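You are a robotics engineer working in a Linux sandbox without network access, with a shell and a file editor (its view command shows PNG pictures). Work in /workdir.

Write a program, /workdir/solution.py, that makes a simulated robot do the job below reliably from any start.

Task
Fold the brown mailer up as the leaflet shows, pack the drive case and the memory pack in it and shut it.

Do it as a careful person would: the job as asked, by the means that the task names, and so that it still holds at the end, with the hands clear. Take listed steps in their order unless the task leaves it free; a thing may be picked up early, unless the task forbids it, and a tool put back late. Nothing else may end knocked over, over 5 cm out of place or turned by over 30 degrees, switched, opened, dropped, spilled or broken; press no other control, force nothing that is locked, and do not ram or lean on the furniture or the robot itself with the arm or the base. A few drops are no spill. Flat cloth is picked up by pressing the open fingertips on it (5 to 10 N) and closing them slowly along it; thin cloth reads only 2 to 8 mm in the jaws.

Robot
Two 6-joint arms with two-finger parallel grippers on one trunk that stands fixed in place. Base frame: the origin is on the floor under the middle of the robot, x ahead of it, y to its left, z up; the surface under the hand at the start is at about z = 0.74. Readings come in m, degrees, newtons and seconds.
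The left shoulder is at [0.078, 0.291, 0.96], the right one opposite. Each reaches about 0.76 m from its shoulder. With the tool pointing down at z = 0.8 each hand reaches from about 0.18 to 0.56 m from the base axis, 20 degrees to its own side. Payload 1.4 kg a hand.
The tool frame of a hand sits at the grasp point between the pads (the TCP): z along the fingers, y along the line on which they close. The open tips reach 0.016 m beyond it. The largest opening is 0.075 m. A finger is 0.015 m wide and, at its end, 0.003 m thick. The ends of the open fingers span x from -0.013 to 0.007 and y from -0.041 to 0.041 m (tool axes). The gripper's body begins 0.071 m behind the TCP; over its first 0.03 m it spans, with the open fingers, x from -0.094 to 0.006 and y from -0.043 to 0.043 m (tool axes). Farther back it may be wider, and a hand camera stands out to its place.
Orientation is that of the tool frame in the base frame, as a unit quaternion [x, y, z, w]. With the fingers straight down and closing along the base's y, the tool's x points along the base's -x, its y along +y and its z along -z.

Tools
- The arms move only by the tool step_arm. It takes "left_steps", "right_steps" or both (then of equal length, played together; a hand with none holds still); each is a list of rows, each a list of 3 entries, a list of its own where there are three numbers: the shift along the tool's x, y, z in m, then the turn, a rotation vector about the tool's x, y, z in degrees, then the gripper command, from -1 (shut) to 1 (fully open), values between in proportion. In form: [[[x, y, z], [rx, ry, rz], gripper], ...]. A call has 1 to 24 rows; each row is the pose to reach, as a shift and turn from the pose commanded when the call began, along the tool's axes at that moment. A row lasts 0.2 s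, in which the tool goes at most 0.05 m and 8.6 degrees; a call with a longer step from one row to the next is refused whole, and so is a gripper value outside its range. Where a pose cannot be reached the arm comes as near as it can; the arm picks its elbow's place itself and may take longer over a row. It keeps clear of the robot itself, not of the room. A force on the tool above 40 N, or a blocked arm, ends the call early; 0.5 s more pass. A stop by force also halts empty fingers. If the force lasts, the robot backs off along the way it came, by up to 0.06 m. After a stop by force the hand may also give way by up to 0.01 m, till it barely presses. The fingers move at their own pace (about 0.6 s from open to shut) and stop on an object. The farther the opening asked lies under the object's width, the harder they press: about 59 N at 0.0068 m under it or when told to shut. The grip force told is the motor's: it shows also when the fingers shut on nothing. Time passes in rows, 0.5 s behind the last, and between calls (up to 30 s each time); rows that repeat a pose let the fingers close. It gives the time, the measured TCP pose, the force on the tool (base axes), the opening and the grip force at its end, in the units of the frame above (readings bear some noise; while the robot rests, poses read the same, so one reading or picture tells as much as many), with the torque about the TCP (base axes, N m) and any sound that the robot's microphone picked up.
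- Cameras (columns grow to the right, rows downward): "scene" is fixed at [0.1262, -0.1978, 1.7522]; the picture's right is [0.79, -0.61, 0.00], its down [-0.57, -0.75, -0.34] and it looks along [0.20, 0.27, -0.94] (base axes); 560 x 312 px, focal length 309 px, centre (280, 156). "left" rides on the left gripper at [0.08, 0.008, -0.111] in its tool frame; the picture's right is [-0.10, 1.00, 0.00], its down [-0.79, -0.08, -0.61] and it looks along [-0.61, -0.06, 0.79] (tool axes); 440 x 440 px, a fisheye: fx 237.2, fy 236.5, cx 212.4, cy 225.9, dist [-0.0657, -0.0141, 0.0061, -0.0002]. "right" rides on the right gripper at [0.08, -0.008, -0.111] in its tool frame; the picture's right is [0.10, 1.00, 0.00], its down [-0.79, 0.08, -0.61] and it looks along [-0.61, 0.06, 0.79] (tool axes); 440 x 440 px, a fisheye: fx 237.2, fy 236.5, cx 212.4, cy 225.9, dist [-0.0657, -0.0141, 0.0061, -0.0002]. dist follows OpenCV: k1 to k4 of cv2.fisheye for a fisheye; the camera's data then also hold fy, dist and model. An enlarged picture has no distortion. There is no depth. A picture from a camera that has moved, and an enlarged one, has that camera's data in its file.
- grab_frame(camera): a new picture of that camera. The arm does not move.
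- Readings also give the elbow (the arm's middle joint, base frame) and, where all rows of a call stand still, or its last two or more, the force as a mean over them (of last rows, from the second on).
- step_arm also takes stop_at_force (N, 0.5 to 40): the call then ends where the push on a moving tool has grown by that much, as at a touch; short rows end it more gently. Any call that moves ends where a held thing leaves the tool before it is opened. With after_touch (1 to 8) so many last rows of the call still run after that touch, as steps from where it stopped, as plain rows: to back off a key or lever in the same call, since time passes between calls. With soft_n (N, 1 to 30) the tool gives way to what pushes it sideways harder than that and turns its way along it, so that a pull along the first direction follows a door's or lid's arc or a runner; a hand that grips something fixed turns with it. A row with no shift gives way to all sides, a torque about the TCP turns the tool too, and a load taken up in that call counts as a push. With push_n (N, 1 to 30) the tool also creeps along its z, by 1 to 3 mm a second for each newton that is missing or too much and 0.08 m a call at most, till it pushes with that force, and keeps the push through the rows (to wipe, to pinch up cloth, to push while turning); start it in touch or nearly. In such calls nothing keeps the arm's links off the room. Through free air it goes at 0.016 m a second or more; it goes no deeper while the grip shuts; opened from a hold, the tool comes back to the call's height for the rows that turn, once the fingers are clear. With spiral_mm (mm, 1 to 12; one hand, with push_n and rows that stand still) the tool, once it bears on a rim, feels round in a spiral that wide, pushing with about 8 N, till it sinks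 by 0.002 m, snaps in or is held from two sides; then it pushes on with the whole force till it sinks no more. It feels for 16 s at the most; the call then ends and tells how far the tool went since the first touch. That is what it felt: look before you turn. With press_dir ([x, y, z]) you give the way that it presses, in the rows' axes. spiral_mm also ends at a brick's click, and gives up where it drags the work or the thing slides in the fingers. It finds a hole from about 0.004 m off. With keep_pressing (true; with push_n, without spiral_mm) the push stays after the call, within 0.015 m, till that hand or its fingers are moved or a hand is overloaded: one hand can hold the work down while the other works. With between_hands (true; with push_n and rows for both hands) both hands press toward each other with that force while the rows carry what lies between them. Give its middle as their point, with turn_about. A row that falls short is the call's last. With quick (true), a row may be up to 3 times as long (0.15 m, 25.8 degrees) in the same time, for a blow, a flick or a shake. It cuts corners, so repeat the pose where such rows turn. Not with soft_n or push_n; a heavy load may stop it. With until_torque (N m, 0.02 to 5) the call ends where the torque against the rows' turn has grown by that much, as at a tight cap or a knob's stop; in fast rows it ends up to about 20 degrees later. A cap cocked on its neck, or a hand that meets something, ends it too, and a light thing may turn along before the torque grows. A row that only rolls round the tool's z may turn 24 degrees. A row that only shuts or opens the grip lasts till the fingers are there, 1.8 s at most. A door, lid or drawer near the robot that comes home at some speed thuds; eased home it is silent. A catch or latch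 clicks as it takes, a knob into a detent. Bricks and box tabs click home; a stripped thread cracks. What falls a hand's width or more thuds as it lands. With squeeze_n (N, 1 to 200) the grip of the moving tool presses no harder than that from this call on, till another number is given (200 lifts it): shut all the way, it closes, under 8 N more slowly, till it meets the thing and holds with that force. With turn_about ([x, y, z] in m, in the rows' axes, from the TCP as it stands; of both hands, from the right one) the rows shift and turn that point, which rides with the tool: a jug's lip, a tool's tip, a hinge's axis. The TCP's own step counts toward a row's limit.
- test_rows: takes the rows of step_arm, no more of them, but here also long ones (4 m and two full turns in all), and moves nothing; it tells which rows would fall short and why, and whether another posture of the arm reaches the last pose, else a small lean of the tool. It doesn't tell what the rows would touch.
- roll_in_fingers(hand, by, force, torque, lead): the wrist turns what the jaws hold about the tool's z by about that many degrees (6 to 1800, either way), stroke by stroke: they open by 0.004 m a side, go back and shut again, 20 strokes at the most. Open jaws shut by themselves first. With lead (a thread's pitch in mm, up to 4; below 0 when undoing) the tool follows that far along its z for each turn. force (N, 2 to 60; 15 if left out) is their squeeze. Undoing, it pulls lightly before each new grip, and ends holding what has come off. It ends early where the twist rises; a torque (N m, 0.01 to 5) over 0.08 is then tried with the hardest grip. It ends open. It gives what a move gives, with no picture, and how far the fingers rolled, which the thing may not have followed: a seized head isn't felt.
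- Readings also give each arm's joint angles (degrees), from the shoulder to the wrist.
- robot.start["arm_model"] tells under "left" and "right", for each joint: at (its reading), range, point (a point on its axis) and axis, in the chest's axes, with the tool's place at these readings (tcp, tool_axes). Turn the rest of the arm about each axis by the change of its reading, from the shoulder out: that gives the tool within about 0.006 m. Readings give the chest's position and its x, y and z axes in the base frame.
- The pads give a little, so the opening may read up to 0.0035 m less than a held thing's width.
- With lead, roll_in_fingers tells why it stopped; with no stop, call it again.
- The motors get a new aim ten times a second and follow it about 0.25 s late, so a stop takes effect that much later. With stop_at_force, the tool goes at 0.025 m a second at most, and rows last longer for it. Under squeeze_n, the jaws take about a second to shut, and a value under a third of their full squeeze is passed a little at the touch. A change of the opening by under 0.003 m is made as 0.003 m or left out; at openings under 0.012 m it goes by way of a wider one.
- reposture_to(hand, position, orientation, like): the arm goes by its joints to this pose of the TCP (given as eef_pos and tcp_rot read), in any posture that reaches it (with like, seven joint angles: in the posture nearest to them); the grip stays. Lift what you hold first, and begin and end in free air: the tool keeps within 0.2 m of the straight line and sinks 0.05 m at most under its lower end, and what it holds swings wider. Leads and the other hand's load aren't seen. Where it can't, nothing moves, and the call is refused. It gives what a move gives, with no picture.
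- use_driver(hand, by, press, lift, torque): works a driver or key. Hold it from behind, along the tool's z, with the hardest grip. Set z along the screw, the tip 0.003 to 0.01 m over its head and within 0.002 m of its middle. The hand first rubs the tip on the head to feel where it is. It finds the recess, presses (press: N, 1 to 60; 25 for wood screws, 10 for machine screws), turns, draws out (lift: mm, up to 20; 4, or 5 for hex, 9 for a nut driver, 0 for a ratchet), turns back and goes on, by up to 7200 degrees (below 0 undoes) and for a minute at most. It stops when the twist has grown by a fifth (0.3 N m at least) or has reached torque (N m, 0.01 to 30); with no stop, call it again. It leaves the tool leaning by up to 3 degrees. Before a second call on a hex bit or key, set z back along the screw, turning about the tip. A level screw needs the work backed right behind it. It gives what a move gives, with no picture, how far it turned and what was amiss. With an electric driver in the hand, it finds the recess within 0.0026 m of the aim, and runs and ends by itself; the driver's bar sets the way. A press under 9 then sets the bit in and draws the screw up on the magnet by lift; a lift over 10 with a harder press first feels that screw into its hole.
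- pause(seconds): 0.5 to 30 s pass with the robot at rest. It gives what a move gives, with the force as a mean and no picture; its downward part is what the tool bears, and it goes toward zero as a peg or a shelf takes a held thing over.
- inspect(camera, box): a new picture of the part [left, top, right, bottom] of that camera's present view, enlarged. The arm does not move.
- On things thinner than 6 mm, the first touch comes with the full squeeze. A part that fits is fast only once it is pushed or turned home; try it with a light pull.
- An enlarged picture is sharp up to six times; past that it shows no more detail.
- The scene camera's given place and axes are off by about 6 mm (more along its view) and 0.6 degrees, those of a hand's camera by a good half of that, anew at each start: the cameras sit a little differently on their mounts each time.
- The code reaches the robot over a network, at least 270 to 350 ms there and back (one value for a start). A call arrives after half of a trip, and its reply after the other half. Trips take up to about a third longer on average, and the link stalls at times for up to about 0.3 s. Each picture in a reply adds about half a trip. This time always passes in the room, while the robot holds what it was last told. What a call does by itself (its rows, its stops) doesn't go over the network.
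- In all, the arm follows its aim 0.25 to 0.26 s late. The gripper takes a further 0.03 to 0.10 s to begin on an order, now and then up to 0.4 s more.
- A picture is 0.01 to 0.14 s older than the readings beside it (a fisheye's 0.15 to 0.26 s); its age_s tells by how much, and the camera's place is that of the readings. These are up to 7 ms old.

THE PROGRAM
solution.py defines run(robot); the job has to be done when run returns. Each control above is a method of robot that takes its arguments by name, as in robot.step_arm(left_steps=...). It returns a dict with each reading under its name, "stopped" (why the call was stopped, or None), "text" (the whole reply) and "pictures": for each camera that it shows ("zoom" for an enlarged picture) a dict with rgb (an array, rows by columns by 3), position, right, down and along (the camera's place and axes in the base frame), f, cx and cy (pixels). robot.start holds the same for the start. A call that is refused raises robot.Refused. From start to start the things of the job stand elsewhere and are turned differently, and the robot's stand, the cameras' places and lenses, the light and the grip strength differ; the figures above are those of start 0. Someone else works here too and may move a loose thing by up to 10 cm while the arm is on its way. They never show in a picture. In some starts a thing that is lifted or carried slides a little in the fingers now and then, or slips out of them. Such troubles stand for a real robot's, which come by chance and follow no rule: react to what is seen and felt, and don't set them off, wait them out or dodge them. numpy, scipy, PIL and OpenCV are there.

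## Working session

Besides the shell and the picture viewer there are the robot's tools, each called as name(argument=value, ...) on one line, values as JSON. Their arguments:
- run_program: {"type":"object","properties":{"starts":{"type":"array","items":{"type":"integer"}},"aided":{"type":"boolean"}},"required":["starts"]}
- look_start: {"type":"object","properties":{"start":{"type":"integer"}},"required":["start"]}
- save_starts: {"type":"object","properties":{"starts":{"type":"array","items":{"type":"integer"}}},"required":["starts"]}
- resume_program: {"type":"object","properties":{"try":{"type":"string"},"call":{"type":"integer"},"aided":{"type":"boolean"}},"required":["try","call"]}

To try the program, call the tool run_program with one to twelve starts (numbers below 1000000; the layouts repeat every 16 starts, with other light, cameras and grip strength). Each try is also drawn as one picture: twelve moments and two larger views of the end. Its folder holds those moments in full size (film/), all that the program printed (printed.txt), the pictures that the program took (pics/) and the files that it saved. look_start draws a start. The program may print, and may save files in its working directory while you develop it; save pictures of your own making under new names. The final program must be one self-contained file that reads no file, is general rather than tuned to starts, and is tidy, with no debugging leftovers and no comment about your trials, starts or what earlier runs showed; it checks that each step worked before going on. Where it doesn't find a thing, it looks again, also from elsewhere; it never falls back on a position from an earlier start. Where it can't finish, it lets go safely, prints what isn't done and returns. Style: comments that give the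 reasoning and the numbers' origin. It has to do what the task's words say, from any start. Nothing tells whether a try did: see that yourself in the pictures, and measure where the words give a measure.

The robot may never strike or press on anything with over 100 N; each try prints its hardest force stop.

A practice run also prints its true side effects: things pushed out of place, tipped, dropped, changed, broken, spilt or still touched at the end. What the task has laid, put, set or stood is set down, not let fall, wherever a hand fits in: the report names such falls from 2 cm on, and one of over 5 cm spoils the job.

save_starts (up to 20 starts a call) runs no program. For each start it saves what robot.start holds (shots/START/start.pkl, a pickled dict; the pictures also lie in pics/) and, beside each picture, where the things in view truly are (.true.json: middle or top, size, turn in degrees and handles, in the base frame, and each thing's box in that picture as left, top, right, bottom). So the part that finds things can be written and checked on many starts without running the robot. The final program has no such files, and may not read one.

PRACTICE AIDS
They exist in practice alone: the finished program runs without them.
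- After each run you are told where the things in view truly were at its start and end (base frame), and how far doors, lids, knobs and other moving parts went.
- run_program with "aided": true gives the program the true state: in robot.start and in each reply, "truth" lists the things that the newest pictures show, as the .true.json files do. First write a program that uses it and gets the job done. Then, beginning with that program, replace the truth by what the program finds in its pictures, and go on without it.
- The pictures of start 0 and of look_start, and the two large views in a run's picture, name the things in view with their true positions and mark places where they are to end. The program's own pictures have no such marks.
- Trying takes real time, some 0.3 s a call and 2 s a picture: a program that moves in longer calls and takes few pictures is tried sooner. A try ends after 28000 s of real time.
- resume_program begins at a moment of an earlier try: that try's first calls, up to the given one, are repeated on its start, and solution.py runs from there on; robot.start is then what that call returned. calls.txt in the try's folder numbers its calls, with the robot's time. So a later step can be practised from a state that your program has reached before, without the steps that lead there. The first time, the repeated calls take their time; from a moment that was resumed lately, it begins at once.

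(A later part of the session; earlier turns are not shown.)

```bash
cd /workdir; cat dev/src/30_view.py dev/src/40_mailer.py dev/src/55_free.py dev/src/60_calib.py dev/src/70_fold.py
```

```text
# ------------------------------------------------------------------ pictures

TIP = 16.0      # the fingertips end this far beyond the tool's origin


def stated_pose(picture):
    axes = np.array([picture["right"], picture["down"], picture["along"]], float).T
    return pose(np.array(picture["position"]) * 1000, Rotation.from_matrix(axes).as_matrix())


class View:
    """A picture with its lens and the best known pose of its camera."""

    def __init__(self, picture, camera=None):
        self.lens, self.rgb = picture, np.asarray(picture["rgb"])
        self.camera = stated_pose(picture) if camera is None else camera
        smooth = cv2.GaussianBlur(self.rgb.astype(np.float32), (0, 0), 0.6)
        self.light = smooth.sum(2)
        self.red = smooth[..., 0] - smooth[..., 1]      # above zero on card, below on the mat

    def project(self, P, camera=None):
        lens = self.lens
        x, y, z = apply(inv(self.camera if camera is None else camera), np.atleast_2d(P)).T
        if "dist" in lens:
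            r, k = np.hypot(x, y), lens["dist"]
            a = np.arctan2(r, z)
            a2 = a * a
            s = a * (1 + a2 * (k[0] + a2 * (k[1] + a2 * (k[2] + a2 * k[3])))) / (r + 1e-9)
        else:
            s = 1 / np.maximum(z, 1e-3)
        return np.c_[lens["cx"] + lens["f"] * x * s, lens["cy"] + lens.get("fy", lens["f"]) * y * s]

    @staticmethod
    def sample(image, uv):
        """Values at picture coordinates, in which a pixel's middle is at 0.5."""
        return map_coordinates(image, [uv[..., 1] - .5, uv[..., 0] - .5], order=1, cval=0)

    def across(self, P, way, out, camera=None):
        """Where edge points appear, and the normal of the edge there on the side of `out`."""
        uv = self.project(P, camera)
        t = self.project(P + way, camera) - uv
        n = unit(np.c_[t[:, 1], -t[:, 0]] + 1e-9)
        return uv, n * np.sign(((self.project(P + out, camera) - uv) * n).sum(1))[:, None]


def strongest_step(profile, allowed, offsets, least):
    """Place of the steepest allowed fall in each profile, sampled every half pixel."""
    fall = profile[:, 4:-8] - profile[:, 8:-4]
    offsets = offsets[6:-6]
    score = np.where(allowed, fall, 0) * (1 - 0.3 * (offsets / offsets[-1]) ** 2)
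    rows, k = np.arange(len(fall)), score.argmax(1)
    found = (score[rows, k] > least) & (k > 0) & (k < len(offsets) - 1)
    k = np.clip(k, 1, len(offsets) - 2)
    a, b, c = fall[rows, k - 1], fall[rows, k], fall[rows, k + 1]
    return offsets[k] + 0.5 * np.clip((a - c) / np.minimum(2 * (a - 2 * b + c), -1e-6), -1, 1), found


def card_edges(view, uv, n, reach):
    """How far along n from uv brown card gives way to green mat, and where it does at all."""
    offsets = np.arange(-reach - 3, reach + 3.01, 0.5)
    at = uv[:, None] + offsets[None, :, None] * n[:, None]
    red = view.sample(view.red, at)
    hue = red / (view.sample(view.light, at) + 60)
    return strongest_step(red, (hue[:, :-12] > 0.02) & (hue[:, 12:] < -0.025), offsets, 10)


def finger_edges(view, uv, n, reach):
    """The same for a dark finger against anything lighter."""
    offsets = np.arange(-reach - 3, reach + 3.01, 0.5)
    light = view.sample(view.light, uv[:, None] + offsets[None, :, None] * n[:, None])
    return strongest_step(-light, light[:, :-12] < 0.75 * light[:, 12:], offsets, 25)


def solve_robust(residual, x, steps, pull, scale, rounds=4):
    """Gauss-Newton that lets residuals far over `scale` go.

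    `pull` is the prior as (mean, spread). Returns the solution, its information matrix and
    the residuals.
    """
    mean, spread = pull
    for _ in range(rounds):
        r = residual(x)
        J = np.array([(residual(x + d) - r) / d.sum() for d in np.diag(steps)]).T
        weighted = J / (scale ** 2 + r ** 2)[:, None]
        info = weighted.T @ J
        x = x - np.linalg.solve(info + np.diag(spread ** -2.0),
                                weighted.T @ r + (x - mean) / spread ** 2)
    return x, info, residual(x)


# ------------------------------------------------------------------ the mailer

# The mailer's frame lies under the middle of its floor: x toward the lid, y to the left, z up.
# Sizes were measured on rectified pictures of the flat blank.
THICK = 2.8


def mirrored(half):
    return half + [(x, -y) for x, y in reversed(half)]


def make_panels():
    """name: (parent, a point of the crease, the crease's axis, outline in the flat blank)."""
    ear = [(57.3, 90), (57.3, 135.8), (61.2, 139.8), (97, 139.8), (111.2, 114.8), (112.7, 90)]
    panels = {
        "floor": (None, None, None, mirrored([(-54, 93), (54, 93)])),
        "front": ("floor", (-54, 0), Y, mirrored(
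            [(-104, 1), (-105.5, 5.5), (-109.5, 9.5), (-115, 11), (-115, 90.2), (-54, 90.2)])),
        "back": ("floor", (54, 0), -Y, mirrored([(54, 90.2), (115.2, 90.2)])),
        "lid": ("back", (115.2, 0), -Y, mirrored([(115.2, 82.3), (219.5, 82.3)])),
        "flap": ("lid", (219.5, 0), -Y, mirrored(
            [(219.5, 77.3), (252, 77.3), (260, 75.7), (267.6, 70.5), (272, 63.3), (273.7, 55.5)])),
    }
    for s in (1, -1):
        for name, parent, y, outline in (
                ("front ear", "front", 90, [(-x, y) for x, y in reversed(ear)]),
                ("back ear", "back", 90, ear),
                ("outer", "floor", 93, [(-55.4, 93), (-55.4, 154.4), (55.4, 154.4), (55.4, 93)]),
                ("top", ("outer", s), 154.2, [(-51.3, 154.2), (-51, 161), (51, 161), (51.3, 154.2)]),
                ("inner", ("top", s), 161, [(-51, 161), (-48.2, 219.8), (48.2, 219.8), (51, 161)]),
                ("wing", "lid", 82, [(118, 82), (119, 90.5), (123, 99.6), (128.4, 107.4),
                                     (136.9, 116.1), (148.6, 125.4), (162, 133.7), (194.3, 133.7),
                                     (212.7, 82)])):
            panels[name, s] = (parent, (0, s * y), s * X, [(x, s * y) for x, y in outline[::s]])
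    return panels


PANELS = make_panels()


class Mailer:
    """Where the mailer lies and how far each crease is folded (degrees; 90 in the shut box)."""

    def __init__(self, place):
        self.place = np.array(place, float)         # x, y, and the turn about z in degrees
        self.fold = {name: 0.0 for name in PANELS if name != "floor"}

    @property
    def frame(self):
        return on_table(*self.place)

    def hand(self, side, at, heading, lean=0.0, toward=0.0, point=(0, 0, TIP)):
        """As hand(), in the mailer's frame and with the tool's `point` at `at`.

        The figures are those for the left side; on the right (side -1) all is mirrored.
        """
        T = hand(np.multiply(at, (1, side, 1)), side * heading, lean, side * toward)
        return self.frame @ T @ pose(TIP * Z - np.multiply(point, (1, side, 1)))

    def panel_poses(self, changes=None, frame=None):
        """For each panel, the pose that takes points of the flat blank to where they are now."""
        fold = {**self.fold, **(changes or {})}
        poses = {"floor": self.frame if frame is None else frame}
        for name, (parent, at, axis, _) in PANELS.items():
            if parent:
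                R, at = spin(axis * fold[name] * DEG), np.r_[at, THICK / 2]
                poses[name] = poses[parent] @ pose(at - R @ at, R)
        return poses

    def points(self):
        """Points all over the card as it stands."""
        return np.concatenate([apply(T, SHEETS[name]) for name, T in self.panel_poses().items()])


def sheet_points(outline, step=7.0):
    corners = np.float32(outline)
    filling = [p for p in grid(*zip(corners.min(0), corners.max(0)), step=step)
               if cv2.pointPolygonTest(corners, tuple(map(float, p)), False) > 0]
    P = np.array([*filling, *along_edges([outline + outline[:1]], step)[0]])
    return np.c_[P, np.full(len(P), THICK / 2)]


SHEETS = {name: sheet_points(panel[3]) for name, panel in PANELS.items()}


def rim_samples(step=4.0):
    """Points on the flat blank's rim, the way the rim runs there, and its outward normal."""
    solids = [np.float32(p[3]) for p in PANELS.values()]
    points, ways = along_edges([p[3] + p[3][:1] for p in PANELS.values()], step)
    out = np.c_[-ways[:, 1], ways[:, 0]]
    free = [all(cv2.pointPolygonTest(s, tuple(p + n * d), False) < 0 for s in solids for d in (1, 4))
            for p, n in zip(points, out)]
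    return tuple(np.c_[a[free], np.zeros(sum(free))] for a in (points, ways, out))


RIM = rim_samples()
POSE_STEPS = np.r_[[1e-2] * 3, [1e-4] * 3]


def rim_targets(view, camera, reach):
    """Rim points of the flat blank, seen from `camera` in its frame, and the edges found."""
    P, way, out = RIM
    turned_away = ((camera[:3, 3] - P) * out).sum(1) < 0    # then the upper corner is the outline
    P = P + np.outer(turned_away * THICK, Z)
    uv, n = view.across(P, way, out, camera)
    shift, found = card_edges(view, uv, n, reach)
    return P[found], n[found], ((uv * n).sum(1) + shift)[found]


def camera_from_blank(view, camera, reaches=(24, 16, 10, 6, 4, 3, 3)):
    """The camera's pose in the flat blank's frame, its information matrix, and the fit's count."""
    info, count = np.zeros((6, 6)), 0
    for reach in reaches:
        P, n, target = rim_targets(view, camera, reach)
        if len(P) < 30:
            return camera, info, 0
        x, info, r = solve_robust(
            lambda x: (view.project(P, camera @ twist(x)) * n).sum(1) - target, np.zeros(6),
            POSE_STEPS, (np.zeros(6), np.r_[[8] * 3, [4 * DEG] * 3]), max(0.5, reach / 6), 3)
        camera, count = camera @ twist(x), int((np.abs(r) < 0.7).sum())
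    return camera, info, count


def finger_outline():
    """Points on the outline of the open fingers, as the hand's own camera sees it (tool frame)."""
    lines = (((6.1, 2.45, 13), (6.1, 6.35, -9), 6, Y), ((6.1, 8.65, -16), (6.1, 20.8, -45), 6, Y),
             ((-13.1, 0, 9), (-35.9, 0, -25), 10, -Y), ((6.1, 0.8, 15.5), (6.1, 1.2, 15.5), 3, Z))
    rows = [(p * (1, s, 1), unit(np.subtract(b, a)) * (1, s, 1), out * (1, s, 1))
            for s in (1, -1) for a, b, n, out in lines for p in np.linspace(a, b, n) + 38.1 * Y]
    return tuple(np.array(column) for column in zip(*rows))


def seat_from_fingers(arm, views):
    """The camera's seat error from pictures of the wide open fingers, with its information."""
    P, way, out = finger_outline()
    x, prior = np.zeros(6), (np.zeros(6), Arm.SPREAD[Arm.SEAT])
    for reach in (12, 6, 3, 2, 2):
        uv, n = views[0].across(P, way, out, arm.mount @ twist(x))
        shifts = np.ma.array([np.ma.array(shift, mask=~found) for shift, found in
                              (finger_edges(view, uv, n, reach) for view in views)])
        shift = np.ma.median(shifts, 0)
        ok, target = ~np.ma.getmaskarray(shift), (uv * n).sum(1) + shift.filled(0)
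        x, info, _ = solve_robust(
            lambda x: ((views[0].project(P, arm.mount @ twist(x)) * n).sum(1) - target)[ok],
            x, POSE_STEPS, prior, max(0.4, reach / 6))
    return x, info


def whitener(info, floor):
    """Matrix that scales a 6-vector by its uncertainty: that of `info`, plus `floor`."""
    cover = np.linalg.inv(info + np.diag(1e-4 / floor ** 2)) + np.diag(floor ** 2)
    return np.linalg.cholesky(np.linalg.inv(cover)).T


def fit_arms(arms, sights, seats, place, place_spread):
    """Fit both arms' errors and the blank's place to sights of the flat blank.

    A sight is (arm, motor angles, ways, camera pose in the blank's frame, information).
    """
    size = len(Arm.USUAL)
    floor = np.r_[[.3] * 3, [.06 * DEG] * 3]        # what the model of the arm leaves unexplained
    rows = [(arm, q, way, arm.weight_torques(q), inv(camera), whitener(info, floor))
            for arm, q, way, camera, info in sights]

    def residual(x):
        errors = {arm: x[3 + i * size:3 + (i + 1) * size] for i, arm in enumerate(arms)}
        to_blank, r = inv(on_table(*x[:3])), []
        for arm, q, way, torque, from_seen, white in rows:
            e = errors[arm]
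            D = from_seen @ to_blank @ arm.true_pose(q, way, e, torque) @ arm.camera_seat(e)
            r.append(white @ gap(np.eye(4), D))
        for arm, (seat, info) in seats.items():
            r.append(whitener(info, floor / 3) @ (errors[arm][Arm.SEAT] - seat))
        return np.concatenate(r) / 3        # so that the robust fit lets go from 3 sigma on

    spread = np.r_[place_spread, np.tile(Arm.SPREAD, len(arms))]
    prior = np.r_[place, np.tile(Arm.USUAL, len(arms))], 3 * spread
    x = np.concatenate([place] + [arm.error for arm in arms])
    for scale in (30, 4, 1):
        x, _, r = solve_robust(lambda x: residual(x) / scale, x, spread / 100,
                               (prior[0], prior[1] * scale), 1, 1 if scale > 1 else 2)
    for i, arm in enumerate(arms):
        arm.error = x[3 + i * size:3 + (i + 1) * size]
    return x[:3], 3 * r


def place_flat(views, place, reaches=(14, 8, 4, 3)):
    """The flat blank's place from calibrated views, and how many rim points bear it out."""
    place = np.array(place, float)
    for reach in reaches:
        seen = [(v, *rim_targets(v, inv(on_table(*place)) @ v.camera, reach)) for v in views]
        place, _, r = solve_robust(
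            lambda x: np.concatenate([(v.project(apply(on_table(*x), P)) * n).sum(1) - target
                                      for v, P, n, target in seen]),
            place, np.full(3, 1e-2), (place, np.array([20, 20, 10.])), max(0.7, reach / 5), 3)
    return place, int((np.abs(r) < 1.5).sum())




# ------------------------------------------------------------------ free air

# The hand's shape in the tool frame, from its stated sizes and its own camera's pictures.
# A finger is a blade: straight on the camera's side, sloping to the motor on the other.
FINGER = np.array([(x, y, z) for z in (16, 8, 0, -10, -20, -30, -40, -50, -60, -70)
                   for x, in grid((np.interp(z, (-50, -28, 16), (-94, -48, -5)), 6.5), step=14)
                   for y in (0, np.interp(z, (-62, -45, -16, 16), (30, 21, 8.7, 2.4)))])
HOUSING = np.concatenate([grid((-94, 6), (-48, 48), (-105, -71), step=20),
                          grid((-78, -10), (-34, 34), (-160, -125), step=24),
                          grid((10, 50), (-8, 8), (-135, -118), step=20),
                          grid((70, 100), (-24, 24), (-138, -102), step=18)])
# Spheres (middle, radius) that the robot keeps clear of its own stand, as test_rows tells.
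GUARDED = np.array([(86, 7, -121, 33), (30, 0, -128, 30), (-34, 0, -60, 85), (-35, 0, -155, 57),
                    (0, -32, 0, 35), (0, 32, 0, 35)], float)


def hand_points(T, opening):
    finger = FINGER + opening / 2 * Y
    return apply(T, np.concatenate([finger, finger * (1, -1, 1), HOUSING]))


def forearm_points(arm, q):
    """Points along the middle of the forearm and the wrist, which are 38 mm thick about it."""
    T, joints, _ = arm.chain(q + arm.bend(q, arm.way, arm.error))
    line = apply(arm.foot(arm.error), [*joints[2:5], apply(T, (-44, 0, -150))])
    return along_edges([line], 25)[0]


def gap_to_stand(T):
    P = apply(T, GUARDED[:, :3])
    a, b = P[:, 0] - 146, np.abs(P[:, 2] - 824) - 26
    inside = np.minimum(np.maximum(a, b), 0)
    return (np.hypot(np.maximum(a, 0), np.maximum(b, 0)) + inside - GUARDED[:, 3]).min()


def free_way(rig, arm, T, things, wanted=22.0):
    """Poses that take the arm to T, `wanted` mm clear of the points `things` and of the robot.

    Near an end that is itself closer, the way only must not get any closer than that.
    """
    other = rig.arms[arm is rig.left]
    opening = max(arm.opening, 37.5 * (arm.grip + 1))
    solids = ((cKDTree(things), 0), (cKDTree(hand_points(other.goal, other.opening)), 12),
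              (cKDTree(forearm_points(other, other.aim)), 45))

    def gaps(P, q):
        hand, links = hand_points(P, opening), forearm_points(arm, q)
        near = [min(tree.query(hand, distance_upper_bound=110)[0].min(),
                    tree.query(links, distance_upper_bound=150)[0].min() - 38) - radius
                for tree, radius in solids]
        return np.array([*near, gap_to_stand(P), hand[:, 2].min() - TABLE])

    ends = gaps(arm.goal, arm.aim), gaps(T, arm.angles_for(T, arm.aim)[0])
    needed, best = np.minimum(*ends) - 4, (-np.inf, None)
    detours = [np.array([back, out * arm.side, up]) for up in (0, 45, 90, 150, 220)
               for out in (0, 70, 150) for back in (0, -70)]
    for detour in sorted(detours, key=np.linalg.norm):
        level = max(arm.goal[2, 3], T[2, 3])
        stops = [shifted(P, detour + (level - P[2, 3]) * Z) for P in (arm.goal, T)]
        stops = [T] if not detour.any() else stops + [T]
        way, start, q = [], arm.goal, arm.aim
        for stop in stops:
            leg, q = swing(arm, start, q, stop)
            way, start = way + leg, stop
        worst = -np.inf if any(miss > 2 for *_, miss in way) else np.inf
        tips = np.array([P[:3, 3] for P, *_ in way])
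        from_ends = np.linalg.norm(tips[:, None] - [arm.goal[:3, 3], T[:3, 3]], axis=2).min(1)
        for (P, q, _), mm in zip(way, from_ends):
            if worst < best[0]:
                break
            worst = min(worst, (gaps(P, q) - np.minimum(needed + 0.1 * mm, wanted)).min())
        if best[1] is None or worst > best[0] + 1.5 or worst >= 0:
            best = worst, way
        if worst >= 0:
            break
    print("      way", arm.name, len(best[1]), round(best[0], 1), detour) if best[0] < 0 else None
    return [P for P, *_ in best[1]]


def swing(arm, A, q, B, speed=24):
    """The way from pose A, at angles q, to pose B: the tips go straight, the joints turn evenly.

    Returns (pose, angles, miss) for each row, and the angles at B.
    """
    goal = arm.angles_for(B, q)[0]
    ends = [apply(P, TIP * Z) for P in (A, B)]

    def at(f):
        R = B[:3, :3] if f == 1 else arm.true_pose(q + (goal - q) * f)[:3, :3]
        return pose(ends[0] + (ends[1] - ends[0]) * f - TIP * R[:, 2], R)

    coarse = [at(f) for f in np.linspace(0, 1, 5)]
    n = 4 * max(max(mm / speed, deg / 7.5) for mm, deg in map(apart, coarse, coarse[1:]))
    rows = []
    for f in steps(0, 1, 1 / max(n, 1)):
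        rows.append((at(f), *arm.angles_for(at(f), q + (goal - q) * f)))
    return rows, goal
# ------------------------------------------------------------------ calibration

def hand(tip, heading, lean=0.0, toward=0.0):
    """Tool pose with the fingertips at `tip`.

    The camera looks toward `heading` (degrees about z); the fingers point down, and by `lean`
    degrees toward the direction `toward`.
    """
    R = rot(rot(Z, toward) @ -Y, lean) @ rot(Z, heading) @ DOWN
    return pose(np.asarray(tip, float) - TIP * R[:, 2], R)


def park(rig, *arms):
    rig.move({arm: rig.swing(arm, hand((280, 430 * arm.side, 960), 0)) for arm in arms})


def calibrate(rig, place):
    """Picture the flat blank from several postures of each arm and fit the arms' errors."""
    sights, seats = [], {}
    middle = apply(on_table(*place), (60, 0, 0))
    park(rig, *rig.arms)
    for arm in rig.arms:
        s, views = arm.side, []
        # (x, y from the blank's middle, height, heading, lean, toward), as for the left arm
        for dx, dy, z, heading, lean, toward in (
                (-90, 120, 130, -50, 0, 0), (-120, 20, 70, -10, 25, 0), (-60, 150, 60, -110, 35, -90),
                (20, 100, 90, -150, 10, -120), (-20, 30, 70, -70, 20, -30), (-130, -40, 70, 30, 30, -40),
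                (-80, 80, 100, 10, 20, -100)):
            T = hand(middle + (dx, s * dy, z), s * heading, lean, s * toward)
            if arm.angles_for(T, arm.aim)[1] > 1:
                print("skip", arm.name, dx, dy)
                continue
            rig.move({arm: rig.swing(arm, T) + [T]})
            view = rig.look(arm)
            guess = inv(on_table(*place)) @ view.camera
            tries = [(0, 0)] if views else [(0, 0), (4, 0), (-4, 0), (0, 4), (0, -4)]
            camera, info, count = max(
                (camera_from_blank(view, guess @ twist(np.array([0, 0, 0, a, b, 0]) * DEG))
                 for a, b in tries), key=lambda fit: fit[2])
            print(arm.name, count, gap(guess, camera)[:3])
            if count > 100:
                views.append(view)
                sights.append((arm, view.q, view.way, camera, info))
                if len(views) == 1:
                    place = fit_arms(rig.arms, sights, seats, place, np.array([8, 8, 1.]))[0]
        seats[arm] = seat_from_fingers(arm, views)
        park(rig, arm)
    place, r = fit_arms(rig.arms, sights, seats, place, np.array([8, 8, 1.]))
    print("calibration", place, r.reshape(-1, 6).std(0))
    for arm in rig.arms:
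        arm.goal = arm.true_pose(arm.aim)
    return place




# ------------------------------------------------------------------ ways of handling the card

OPEN, SHUT = 1.0, -1.0
PAD = np.array([0, 38.1, TIP])      # the end of a pad of the open hand


def come_down(rig, arm, T, force, grip, above=30):
    """Bring the fingertips down to T from above and press there."""
    arm.grip, over = grip, shifted(T, above * Z)
    rig.move({arm: rig.swing(arm, over) + [over] + stroke(over, T, 7) 
              + [(T, -f * force * Z) for f in (0.4, 0.8, 1)]})


def rise(rig, arm, by=40):
    rig.move({arm: [arm.goal] + stroke(arm.goal, shifted(arm.goal, by * Z), 20)})


def drag(rig, box, goal, spots):
    """Slide the blank to the place `goal` under a fingertip of each hand, set on `spots`."""
    move = np.r_[goal[:2] - box.place[:2], wrap(goal[2] - box.place[2])]
    n = int(max(np.linalg.norm(move[:2]) / 8, abs(move[2]) / 2.5)) + 1
    overs, paths = {}, {}
    for arm, spot in spots.items():
        tips = [apply(on_table(*(box.place + move * i / n)), np.r_[spot, THICK]) for i in range(n + 1)]
        poses = [hand(tip, -20 * arm.side, 20, -45 * arm.side) for tip in tips]
        over, arm.grip = shifted(poses[0], 30 * Z), SHUT
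        overs[arm] = rig.swing(arm, over)
        paths[arm] = stroke(over, poses[0], 7) + [(poses[0], -6 * Z)] * 2
        paths[arm] += [(T, 3 * unit(b - a + 1e-9) - 6 * Z) for T, a, b in zip(poses[1:], tips, tips[1:])]
        paths[arm] += [paths[arm][-1], (poses[-1], -3 * Z), poses[-1]] + stroke(poses[-1], shifted(poses[-1], 40 * Z), 20)
    rig.move(overs)
    rig.move(paths)
    box.place = np.array(goal, float)
```

```bash
cd /workdir; cat dev/src/75_job.py
```

```text
class Job:
    RIDGE = 160.0       # where a side's inner wall bends away from the outer one

    def __init__(self, rig, box):
        self.rig, self.box = rig, box
        self.arm = {1: rig.left, -1: rig.right}
        self.holder = self.in_hand = None

    def way(self, side, v):
        """A direction given in the mailer's frame for the left side, in the base frame."""
        return self.box.frame[:3, :3] @ np.multiply(v, (1, side, 1))

    def reach(self, side, T, grip=None):
        """The way to T through free air."""
        arm = self.arm[side]
        arm.grip = arm.grip if grip is None else grip
        return free_way(self.rig, arm, T, self.box.points())

    def go(self, side, T, grip=None):
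        self.rig.move({self.arm[side]: self.reach(side, T, grip)})

    def come_down(self, side, T, force, grip, above=30):
        """Bring the fingertips down to T from above and press there."""
        over = shifted(T, above * Z)
        self.rig.move({self.arm[side]: self.reach(side, over, grip) + [over] + stroke(over, T, 7)
                       + [(T, -f * Z) for f in steps(0, force, 6)]})

    def hold_floor(self, side, spot, heading, lean, toward, force):
        self.come_down(side, self.box.hand(side, (*spot, THICK), heading, lean, toward), force, SHUT)

    def force_on(self, arm, T, way, first, most, travel):
        """Press harder along `way` till the fingertips have got `travel` mm on; then ease off."""
        start, force = arm.tip(), first
        while force < most and (arm.tip() - start) @ way < travel:
            force += 1
            self.rig.move({arm: [(T, force * way)] * 2})
            note(self.rig,self.box,arm,f'{force} {(arm.tip() - start) @ way:.1f}')
        self.rig.move({arm: [(T, (force - 1) * way)]})
        return force - 1

    def took(self, side):
        """Note how the mailer sits in the hand that has just shut on it."""
        arm = self.arm[side]
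        arm.goal = arm.loaded_pose()
        self.holder, self.in_hand = arm, inv(arm.goal) @ self.box.frame

    def track(self):
        """The mailer's place goes with the hand that holds it."""
        if self.holder:
            T = self.holder.loaded_pose()
            F, grip = T @ self.in_hand, inv(self.in_hand)[:3, 3]
            yaw = np.arctan2(F[1, 0] - F[0, 1], F[0, 0] + F[1, 1]) / DEG
            self.box.place = np.r_[(T[:3, 3] - rot(Z, yaw) @ grip)[:2], yaw]

    def against(self, T, force):
        """The holding hand's waypoint that takes up a force of the other hand's tips at T."""
        arm, level = self.holder, force * (1, 1, 0)
        lever = (apply(T, TIP * Z) - apply(arm.goal, TIP * Z)) / 1000
        return arm.goal, np.r_[arm.load[2] * Z - 0.7 * level, -0.7 * cross(lever, level) * Z]

    def push(self, arm, path):
        """Move through (pose, force, grip) waypoints while the holding hand braces."""
        paths = {arm: path}
        if self.holder:
            paths[self.holder] = [self.against(T, force) for T, force, _ in path]
        self.rig.move(paths)
        self.track()

    def bend(self, arm, at, first, last, force, most, lead=20):
        """Push a panel round its crease; at(angle) gives the pose, the way to push and the grip.

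        The arm is as soft as the card, so the command stays just ahead of the angle that the
        hand has truly reached, and the force grows as long as the hand trails.
        Returns the angle reached and the force that took.
        """
        reached = aim = first
        for _ in range(int(abs(last - first) / lead) + 12):
            goal = min(last, max(aim, reached + lead))
            self.push(arm, [(T, force * way, grip) for T, way, grip in map(at, steps(aim, goal, 8))])
            aim, now = goal, arm.loaded_pose()
            tips = [apply(at(a)[0], TIP * Z) for a in (aim, aim - 10)]
            way = at(aim - 5)[1]
            lag = (tips[0] - apply(now, TIP * Z)) @ way
            reached = aim - 10 * lag / ((tips[0] - tips[1]) @ way)
            note(self.rig,self.box,arm,f'{aim:.0f} {reached:.0f} F{force:.1f}')
            if reached > last - 4 or (force >= most and (aim == last or aim - reached > lead)):
                break
            force = np.clip(force + min(0.25 * lag, 1.2), 1, most)
        return reached, force

    def open_side(self, side, push=7.0, top=90):
        """Bend a flat side's inner wall up by the friction of one pad on its edge."""
        rig, arm, out = self.rig, self.arm[side], self.way(side, Y)

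        def at(deg, extra=0.0):
            v, z = polar(59.8 + extra, deg)
            return self.box.hand(side, (0, self.RIDGE + v, z), 0, 5, -90, PAD)

        def load(deg, radial, lift):
            return self.way(side, rot(X, deg) @ (0, -radial, lift))

        self.come_down(side, at(0, 7), 2.5, OPEN)
        path = [(T, -2.5 * Z) for T in stroke(arm.goal, at(0), 3)]
        path += [(at(0), load(0, f, -2.5)) for f in steps(0, push, 1.5)]
        path += [(at(a), load(a, push, min(2, 0.5 + a / 15))) for a in steps(0, top, 5)]
        rig.move({arm: path})
        note(rig,self.box,arm,'top',PAD*(1,side,1))
        # Go back with the card as it springs, so that the pad does not slip off under load.
        back = top - 45
        path = [(at(a), load(a, push, 0)) for a in steps(top, back, 9)]
        path += [(at(back), load(back, f, 0)) for f in steps(push, 0, 2.5)]
        rig.move({arm: path + [at(back, e) for e in (8, 20, 35)]})

    def pinch_side(self, side, depth=32, lean=42):
        """Take a side's bent-up inner wall by its faces."""
        rig, arm, box = self.rig, self.arm[side], self.box
        bent = box.fold["top", side] + box.fold["inner", side]
        v, z = polar(62 - depth, max(bent, 90 - lean))
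        T = box.hand(side, (0, self.RIDGE + v, z + 1), 0, lean, -90)
        before = shifted(T, self.way(side, (0, *polar(depth + 15, bent))) + (polar(62 - depth, bent)[1] - z) * Z)
        arm.grip = grip_for(26)
        rig.move({arm: self.reach(side, before) + stroke(before, T, 10) + [(T, NO_LOAD, SHUT)] * 5})

    def tipped(self, corner, sideways, forward):
        """The motion that tips the lying mailer up about a corner: left side and lid go up."""
        M = self.box.frame
        R = rot(-Y, forward) @ rot(X, sideways)
        return M @ pose(corner - R @ corner, R) @ inv(M)

    def let_go(self, side, by=45):
        arm = self.arm[side]
        arm.grip = grip_for(24)
        self.rig.move({arm: [arm.goal] * 3 + stroke(arm.goal, arm.goal @ pose(-by * Z), 15)})

    def lid_finger(self, deg, r, hinge=54):
        """The right hand's shut fingers behind the lid, which stands at `deg` to the table."""
        u, z = polar(r, deg)
        du, dz = polar(7, deg - 90)
        toward, lean = np.interp(deg, (0, 100), (-75, -98)), np.interp(deg, (60, 110), (78, 60))
        return self.box.hand(-1, (hinge + u + du, 47, z + dz), toward + 90, lean, toward)

    def dwell(self, seconds=6):
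        self.rig.take(self.rig.robot.pause(seconds=seconds))

    def get_under_lid(self):
        rig, box, left, right = self.rig, self.box, self.rig.left, self.rig.right
        flat = left.goal
        high = self.tipped(np.array([-48, -220, 0]), 9.5, 15) @ flat
        rested = self.tipped(np.array([-115, 0, 0]), 0, 10) @ flat
        under = self.lid_finger(11, 289, -54)
        beside = shifted(under, self.way(-1, (0, 50, 0)))
        right.grip = SHUT
        rig.move({left: stroke(flat, high, 12), right: rig.swing(right, shifted(beside, self.way(-1, (0, 30, 50))))})
        peek(rig,box,'tilted') if 0 else print(tstr(rig.robot.grab_frame(camera='scene')))
        rig.move({right: stroke(right.goal, beside, 20) + stroke(beside, under, 12)})
        rig.move({left: stroke(high, rested, 8)})
        note(rig,box,right,'rested')
        self.let_go(1)
        rise(rig, left, 50)

    def crease_front(self, top=80):
        rig, box, left, right = self.rig, self.box, self.rig.left, self.rig.right
        self.hold_floor(1, (-80, 45), -88, 28, -55, 16)
        note(rig,box,left,'hold')
        def at(a):
            return self.lid_finger(a, 289, -54)
        rig.move({right: [at(a) for a in steps(10, top, 4)]})
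        self.dwell(4)
        note(rig,box,right,top)
        rig.move({right: [at(a) for a in steps(top, 12, 6)]})
        note(rig,box,right,'down')
        # The wall springs up under the finger, which goes with it and then off its edge.
        T = left.goal
        path = [(T, -f * Z) for f in (11, 7, 4)]
        for a in steps(0, 45, 7):
            u, z = polar(26, a)
            path.append((shifted(T, self.way(1, (26 - u, 0, z))), -3 * (1 - a / 45) * Z))
        rig.move({left: path + stroke(path[-1][0], shifted(path[-1][0], self.way(1, (10, 0, 50))), 15)})

    def crease_back(self, top=65):
        rig, box, left, right = self.rig, self.box, self.rig.left, self.rig.right
        self.hold_floor(1, (-10, 0), -90, 25, -80, 16)
        note(rig,box,left,'hold')
        rig.move({right: [self.lid_finger(a, 181) for a in steps(19, top, 4)]})
        self.dwell(3)
        note(rig,box,right,top)
        rig.move({right: [self.lid_finger(a, 181) for a in steps(top, top - 42, 6)]})
        rig.move({right: stroke(right.goal, shifted(right.goal, self.way(-1, (15, 75, 0))), 15)})

    def front_finger(self, deg, r=47):
        """The left hand's shut fingers against the outside of the front wall."""
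        u, z = polar(r, deg)
        du, dz = polar(3, deg - 90)
        return self.box.hand(1, (-54 - u - du, 55, z + dz), -90, 35, np.interp(deg, (50, 110), (-50, -85)))

    def overfold_front(self, extra):
        rig, box, left = self.rig, self.box, self.rig.left
        now, top = box.fold["front"], 138
        start = max(now - 24, 14)
        before = shifted(self.front_finger(start), self.way(1, (-22, 5, 0)))
        rig.move({left: self.reach(1, before, SHUT) + stroke(before, self.front_finger(start), 8)})
        def push(a, f):
            return self.front_finger(a), self.way(1, rot(Y, a) @ (0, 0, f))
        rig.move({left: [push(a, min(4.5, (a - now + 12) / 10)) for a in steps(start, top, 7)]
                  + [push(top, f) for f in (5.5, 6.5, 6.5)]})
        note(rig,box,left,top)
        force = self.force_on(left, *push(top, 1), 6.5, 18, extra * 47 * DEG)
        self.dwell(8)
        note(rig,box,left,top)
        rig.move({left: [push(top, f) for f in steps(force, 3, 3)] + [push(a, 0) for a in steps(top, 62, 10)]})

    def back_finger(self, deg):
        return self.lid_finger(deg, np.interp(deg, (90, 135), (181, 70)))

    def overfold_back(self, extra):
        rig, box, right = self.rig, self.box, self.rig.right
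        now, top = box.fold["back"], 138
        first = self.back_finger(now - 9)
        beside = shifted(first, self.way(-1, (0, 70, 0)))
        rig.move({right: self.reach(-1, beside, SHUT) + stroke(beside, first, 15)})
        def push(a, f):
            return self.back_finger(a), self.way(1, rot(-Y, a * 1.1) @ (0, 0, f))
        path = [push(a, np.interp(a, (now, 90, 135), (0, 1.3, 3.3)))
                for a in (*steps(now - 9, 90, 5), *steps(90, top, 3))]
        rig.move({right: path + [push(top, 4.5)] * 2})
        note(rig,box,right,top)
        force = self.force_on(right, *push(top, 1), 4.5, 14, extra * 70 * DEG)
        self.dwell(8)
        note(rig,box,right,top)
        rig.move({right: [push(top, f) for f in steps(force, 1, 3)] + [push(a, 0) for a in steps(top, 72, 5)]})
        rig.move({right: stroke(right.goal, shifted(right.goal, self.way(-1, (10, 110, 0))), 20)})

    def pinch_front(self, side, press=6.0):
        """Take the standing front wall from above; that holds the mailer and keeps the wall up."""
        rig, arm, box = self.rig, self.arm[side], self.box
        T = box.hand(side, (-54.5, 57, 40), -90, 31, -90)
        over, arm.grip = T @ pose(-60 * Z), grip_for(56)
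        rig.move({arm: self.reach(side, over) + [over] + stroke(over, T, 12) + [(T, NO_LOAD, SHUT)] * 6})
        box.fold["front"] = 90

    def press(self, side, force):
        arm = self.arm[side]
        self.rig.move({arm: [(arm.goal, -force * f * Z) for f in (0.5, 1)]})

    def carry(self, side, place):
        """Slide the mailer, held in one hand, to `place`."""
        rig, arm, box = self.rig, self.arm[side], self.box
        rig.move({arm: [F @ inv(self.in_hand) for F in stroke(box.frame, on_table(*place), 10, 3)]})
        self.track()

    def ear_finger(self, wall, side, deg, clear=0.0):
        """Shut fingers against the outside of an ear that is folded by `deg`."""
        ear, along = (wall + " ear", side), np.interp(deg, (85, 125), (126, 133))
        spot = (-82 if wall == "front" else 69, side * along, -4 - clear)
        at = apply(self.box.panel_poses({ear: deg}, np.eye(4))[ear], spot) * (1, side, 1)
        if wall == "front":
            return self.box.hand(side, at, -85, 46, -80)
        return self.box.hand(side, at, np.interp(deg, (0, 118, 146), (-12, 32, 46)), 50,
                             np.interp(deg, (0, 118, 146), (-100, -56, -42)))

    def fold_ear(self, wall, side, top):
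        rig, arm = self.rig, self.arm[side]
        now = self.box.fold[wall + " ear", side]
        first = self.ear_finger(wall, side, now, 14)
        before = shifted(first, self.way(side, (0, 45, 35)))
        arm.grip = SHUT
        rig.move({arm: self.reach(side, before) + stroke(before, first, 15)})
        def push(deg):
            T, ahead = (self.ear_finger(wall, side, deg, c) for c in (0, -1))
            return T, 1.6 * (ahead - T)[:3, 3]
        for aa in (steps(now, 45, 9), steps(45, 90, 9), steps(90, top, 9)):
            rig.move({arm: [push(a) for a in aa]})
            note(rig,self.box,arm,aa[-1])
        self.dwell(5)
        note(rig,self.box,arm,'dwelt')
        path = [self.ear_finger(wall, side, a) for a in steps(top, 75, 12)]
        rig.move({arm: path + stroke(path[-1], shifted(path[-1], self.way(side, (0, 65, 55))), 20)})

    def side_hand(self, side, v, z, opening, lean):
        """Fingers across a side wall, the end of the outer one's pad at (v, z)."""
        T = self.box.hand(side, (-22, v, z), 0, lean, -90, (0, opening / 2, TIP))
        tip = apply(T, (0, side * opening / 2, TIP))
        R = rot(self.way(1, -Y), np.interp(v, (105, 145), (18, 0)))
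        return pose(tip - R @ tip, R) @ T

    def side_rows(self, side, rows):
        """Waypoints from rows of (v, z, opening, lean, push along v, push along z)."""
        return [(self.side_hand(side, *row[:4]), self.way(side, (0, *row[4:])), grip_for(row[2]))
                for row in rows]

    def get_under_side(self, side):
        """Slide the shut fingers along the table till they are under the outer wall."""
        rig, arm = self.rig, self.arm[side]
        first = self.side_hand(side, 238, 6, 0, 50)
        over = shifted(first, 60 * Z)
        rig.move({arm: self.reach(side, over, SHUT) + stroke(over, first, 15) + self.side_rows(side, [
            (v, 6, 0, 50, np.interp(v, (150, 180), (-2, 0)), 0) for v in steps(238, 150, 11)])})

    def roll_side(self, side):
        rig, arm, box = self.rig, self.arm[side], self.box
        up = []
        for a in steps(8, 92, 7):
            (v, z), (dv, dz) = polar(53, a), polar(1, a + 90)
            up.append((93 + v - 4 * dv, 1.4 + z - 4 * dz, 0, 53, 2.5 * dv, 2.5 * dz))
        rig.move({arm: self.side_rows(side, up)})
        self.dwell(3); peek(rig,box,'up',arm.name)

        def by_inner(v, z, opening, lean, *push):
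            dv, dz = polar(opening, -lean)
            return (v + dv, z + dz, opening, lean, *push)

        rig.move({arm: self.side_rows(side, [
            by_inner(96, z, g, 55, -2, 1.3) for z, g in ((60, 6), (68, 14), (75, 20), (81, 25), (86, 29), (86, 29))])})
        note(rig,box,arm,'risen',(0,-side*arm.opening/2,TIP))
        over = []
        for a in steps(84, 215, 8):
            (v, z), lean = polar(23, a), np.interp(a, (140, 215), (55, 0))
            opening = 29 if a < 150 else (0.5 - v) / np.cos(lean * DEG)
            dv, dz = polar(np.interp(a, (84, 110), (3, 6.5)), a + 90)
            over.append(by_inner(93 + v, 62.6 + z, opening, lean, min(dv, -1), dz))
        for i in range(0,len(over),4):
            rig.move({arm: self.side_rows(side, over[i:i+4])}); note(rig,box,arm,i,(0,-side*arm.opening/2,TIP))
        deep = self.side_hand(side, 95, 17, 32, 0)
        rig.move({arm: [(T, NO_LOAD, grip_for(32)) for T in stroke(arm.goal, deep, 6)]})
        note(rig,box,arm,'deep',(0,side*arm.opening/2,TIP))
        rig.move({arm: [(self.side_hand(side, 95, 17, g, 0), NO_LOAD, SHUT) for g in (24, 15, 9, 9, 9)]})
        note(rig,box,arm,f'shut {arm.opening}')
        return 7 < arm.opening < 10.5

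    def follow(self, side):
        """Take the mailer's place from the hand that clamps one of its double walls."""
        box, T = self.box, self.arm[side].loaded_pose()
        across = T[:2, 1] * np.sign(T[:2, 1] @ box.frame[:2, 1])
        at = apply(T, (0, 0, -8))
        u = apply(inv(box.frame), at)[0]
        yaw = np.arctan2(-across[0], across[1]) / DEG
        box.place = np.r_[(at - rot(Z, yaw) @ (u, side * 89.8, 0))[:2], yaw]
        print('follow',box.place,u)

    def click_tabs(self, side):
        rig, arm, heard = self.rig, self.arm[side], self.rig.clicks

        def rocked(deg, torque, force):
            T = self.side_hand(side, 95 + 0.8 * deg, 17, 9 + 0.8 * deg, -deg)
            return T, np.r_[-force * Z, torque * side * self.way(1, X)]

        rig.move({arm: [rocked(0, 0, f) for f in (0, 0, 5, 10, 15, 20)]}, squeeze_n=18)
        for deg, torque in ((1, 0.5), (2, 0.9), (4, 1.0), (6, 1.0), (9, 1.0)):
            rig.move({arm: [rocked(deg, torque, 20)] * 2})
            note(rig,self.box,arm,deg)
            if rig.clicks > heard:
                break
        rig.move({arm: [rocked(0, torque * f, 20 * f) for f in (0.7, 0.4, 0, 0)]})
        rig.move({arm: [arm.goal] * 2}, squeeze_n=200)
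        return rig.clicks > heard

    def nudge_lid(self, side):
        """Push the lid upright by a wing, so that the back wall stands as steep as it can."""
        rig, arm = self.rig, self.arm[side]
        beside, behind, ahead = (self.box.hand(side, (u, v, 122), 0, 55, -90)
                                 for u, v in ((105, 165), (105, 108), (48, 108)))
        arm.grip = SHUT
        rig.move({arm: self.reach(side, beside) + stroke(beside, behind, 20) + stroke(behind, ahead, 8)
                  + stroke(ahead, blend(ahead, behind, 0.6), 6) + stroke(blend(ahead, behind, 0.6), beside, 20)})

    def seat_ridge(self, side):
        """Let go of a clicked side and press on its ridge, which takes the tabs all the way in."""
        rig, arm = self.rig, self.arm[side]
        T = self.side_hand(side, 89.5, 64, 0, 0)
        over = shifted(T, 24 * Z)
        rig.move({arm: [(arm.goal, NO_LOAD, grip_for(26))] * 3 + stroke(arm.goal, over, 18)
                  + [(over, NO_LOAD, SHUT)] * 3 + stroke(over, T, 6)
                  + [(T, -f * Z) for f in (4, 8, 12, 16, 16, 16, 10, 4, 0)] + stroke(T, over, 12)})


def grip_for(opening):
    return opening / 37.5 - 1
```

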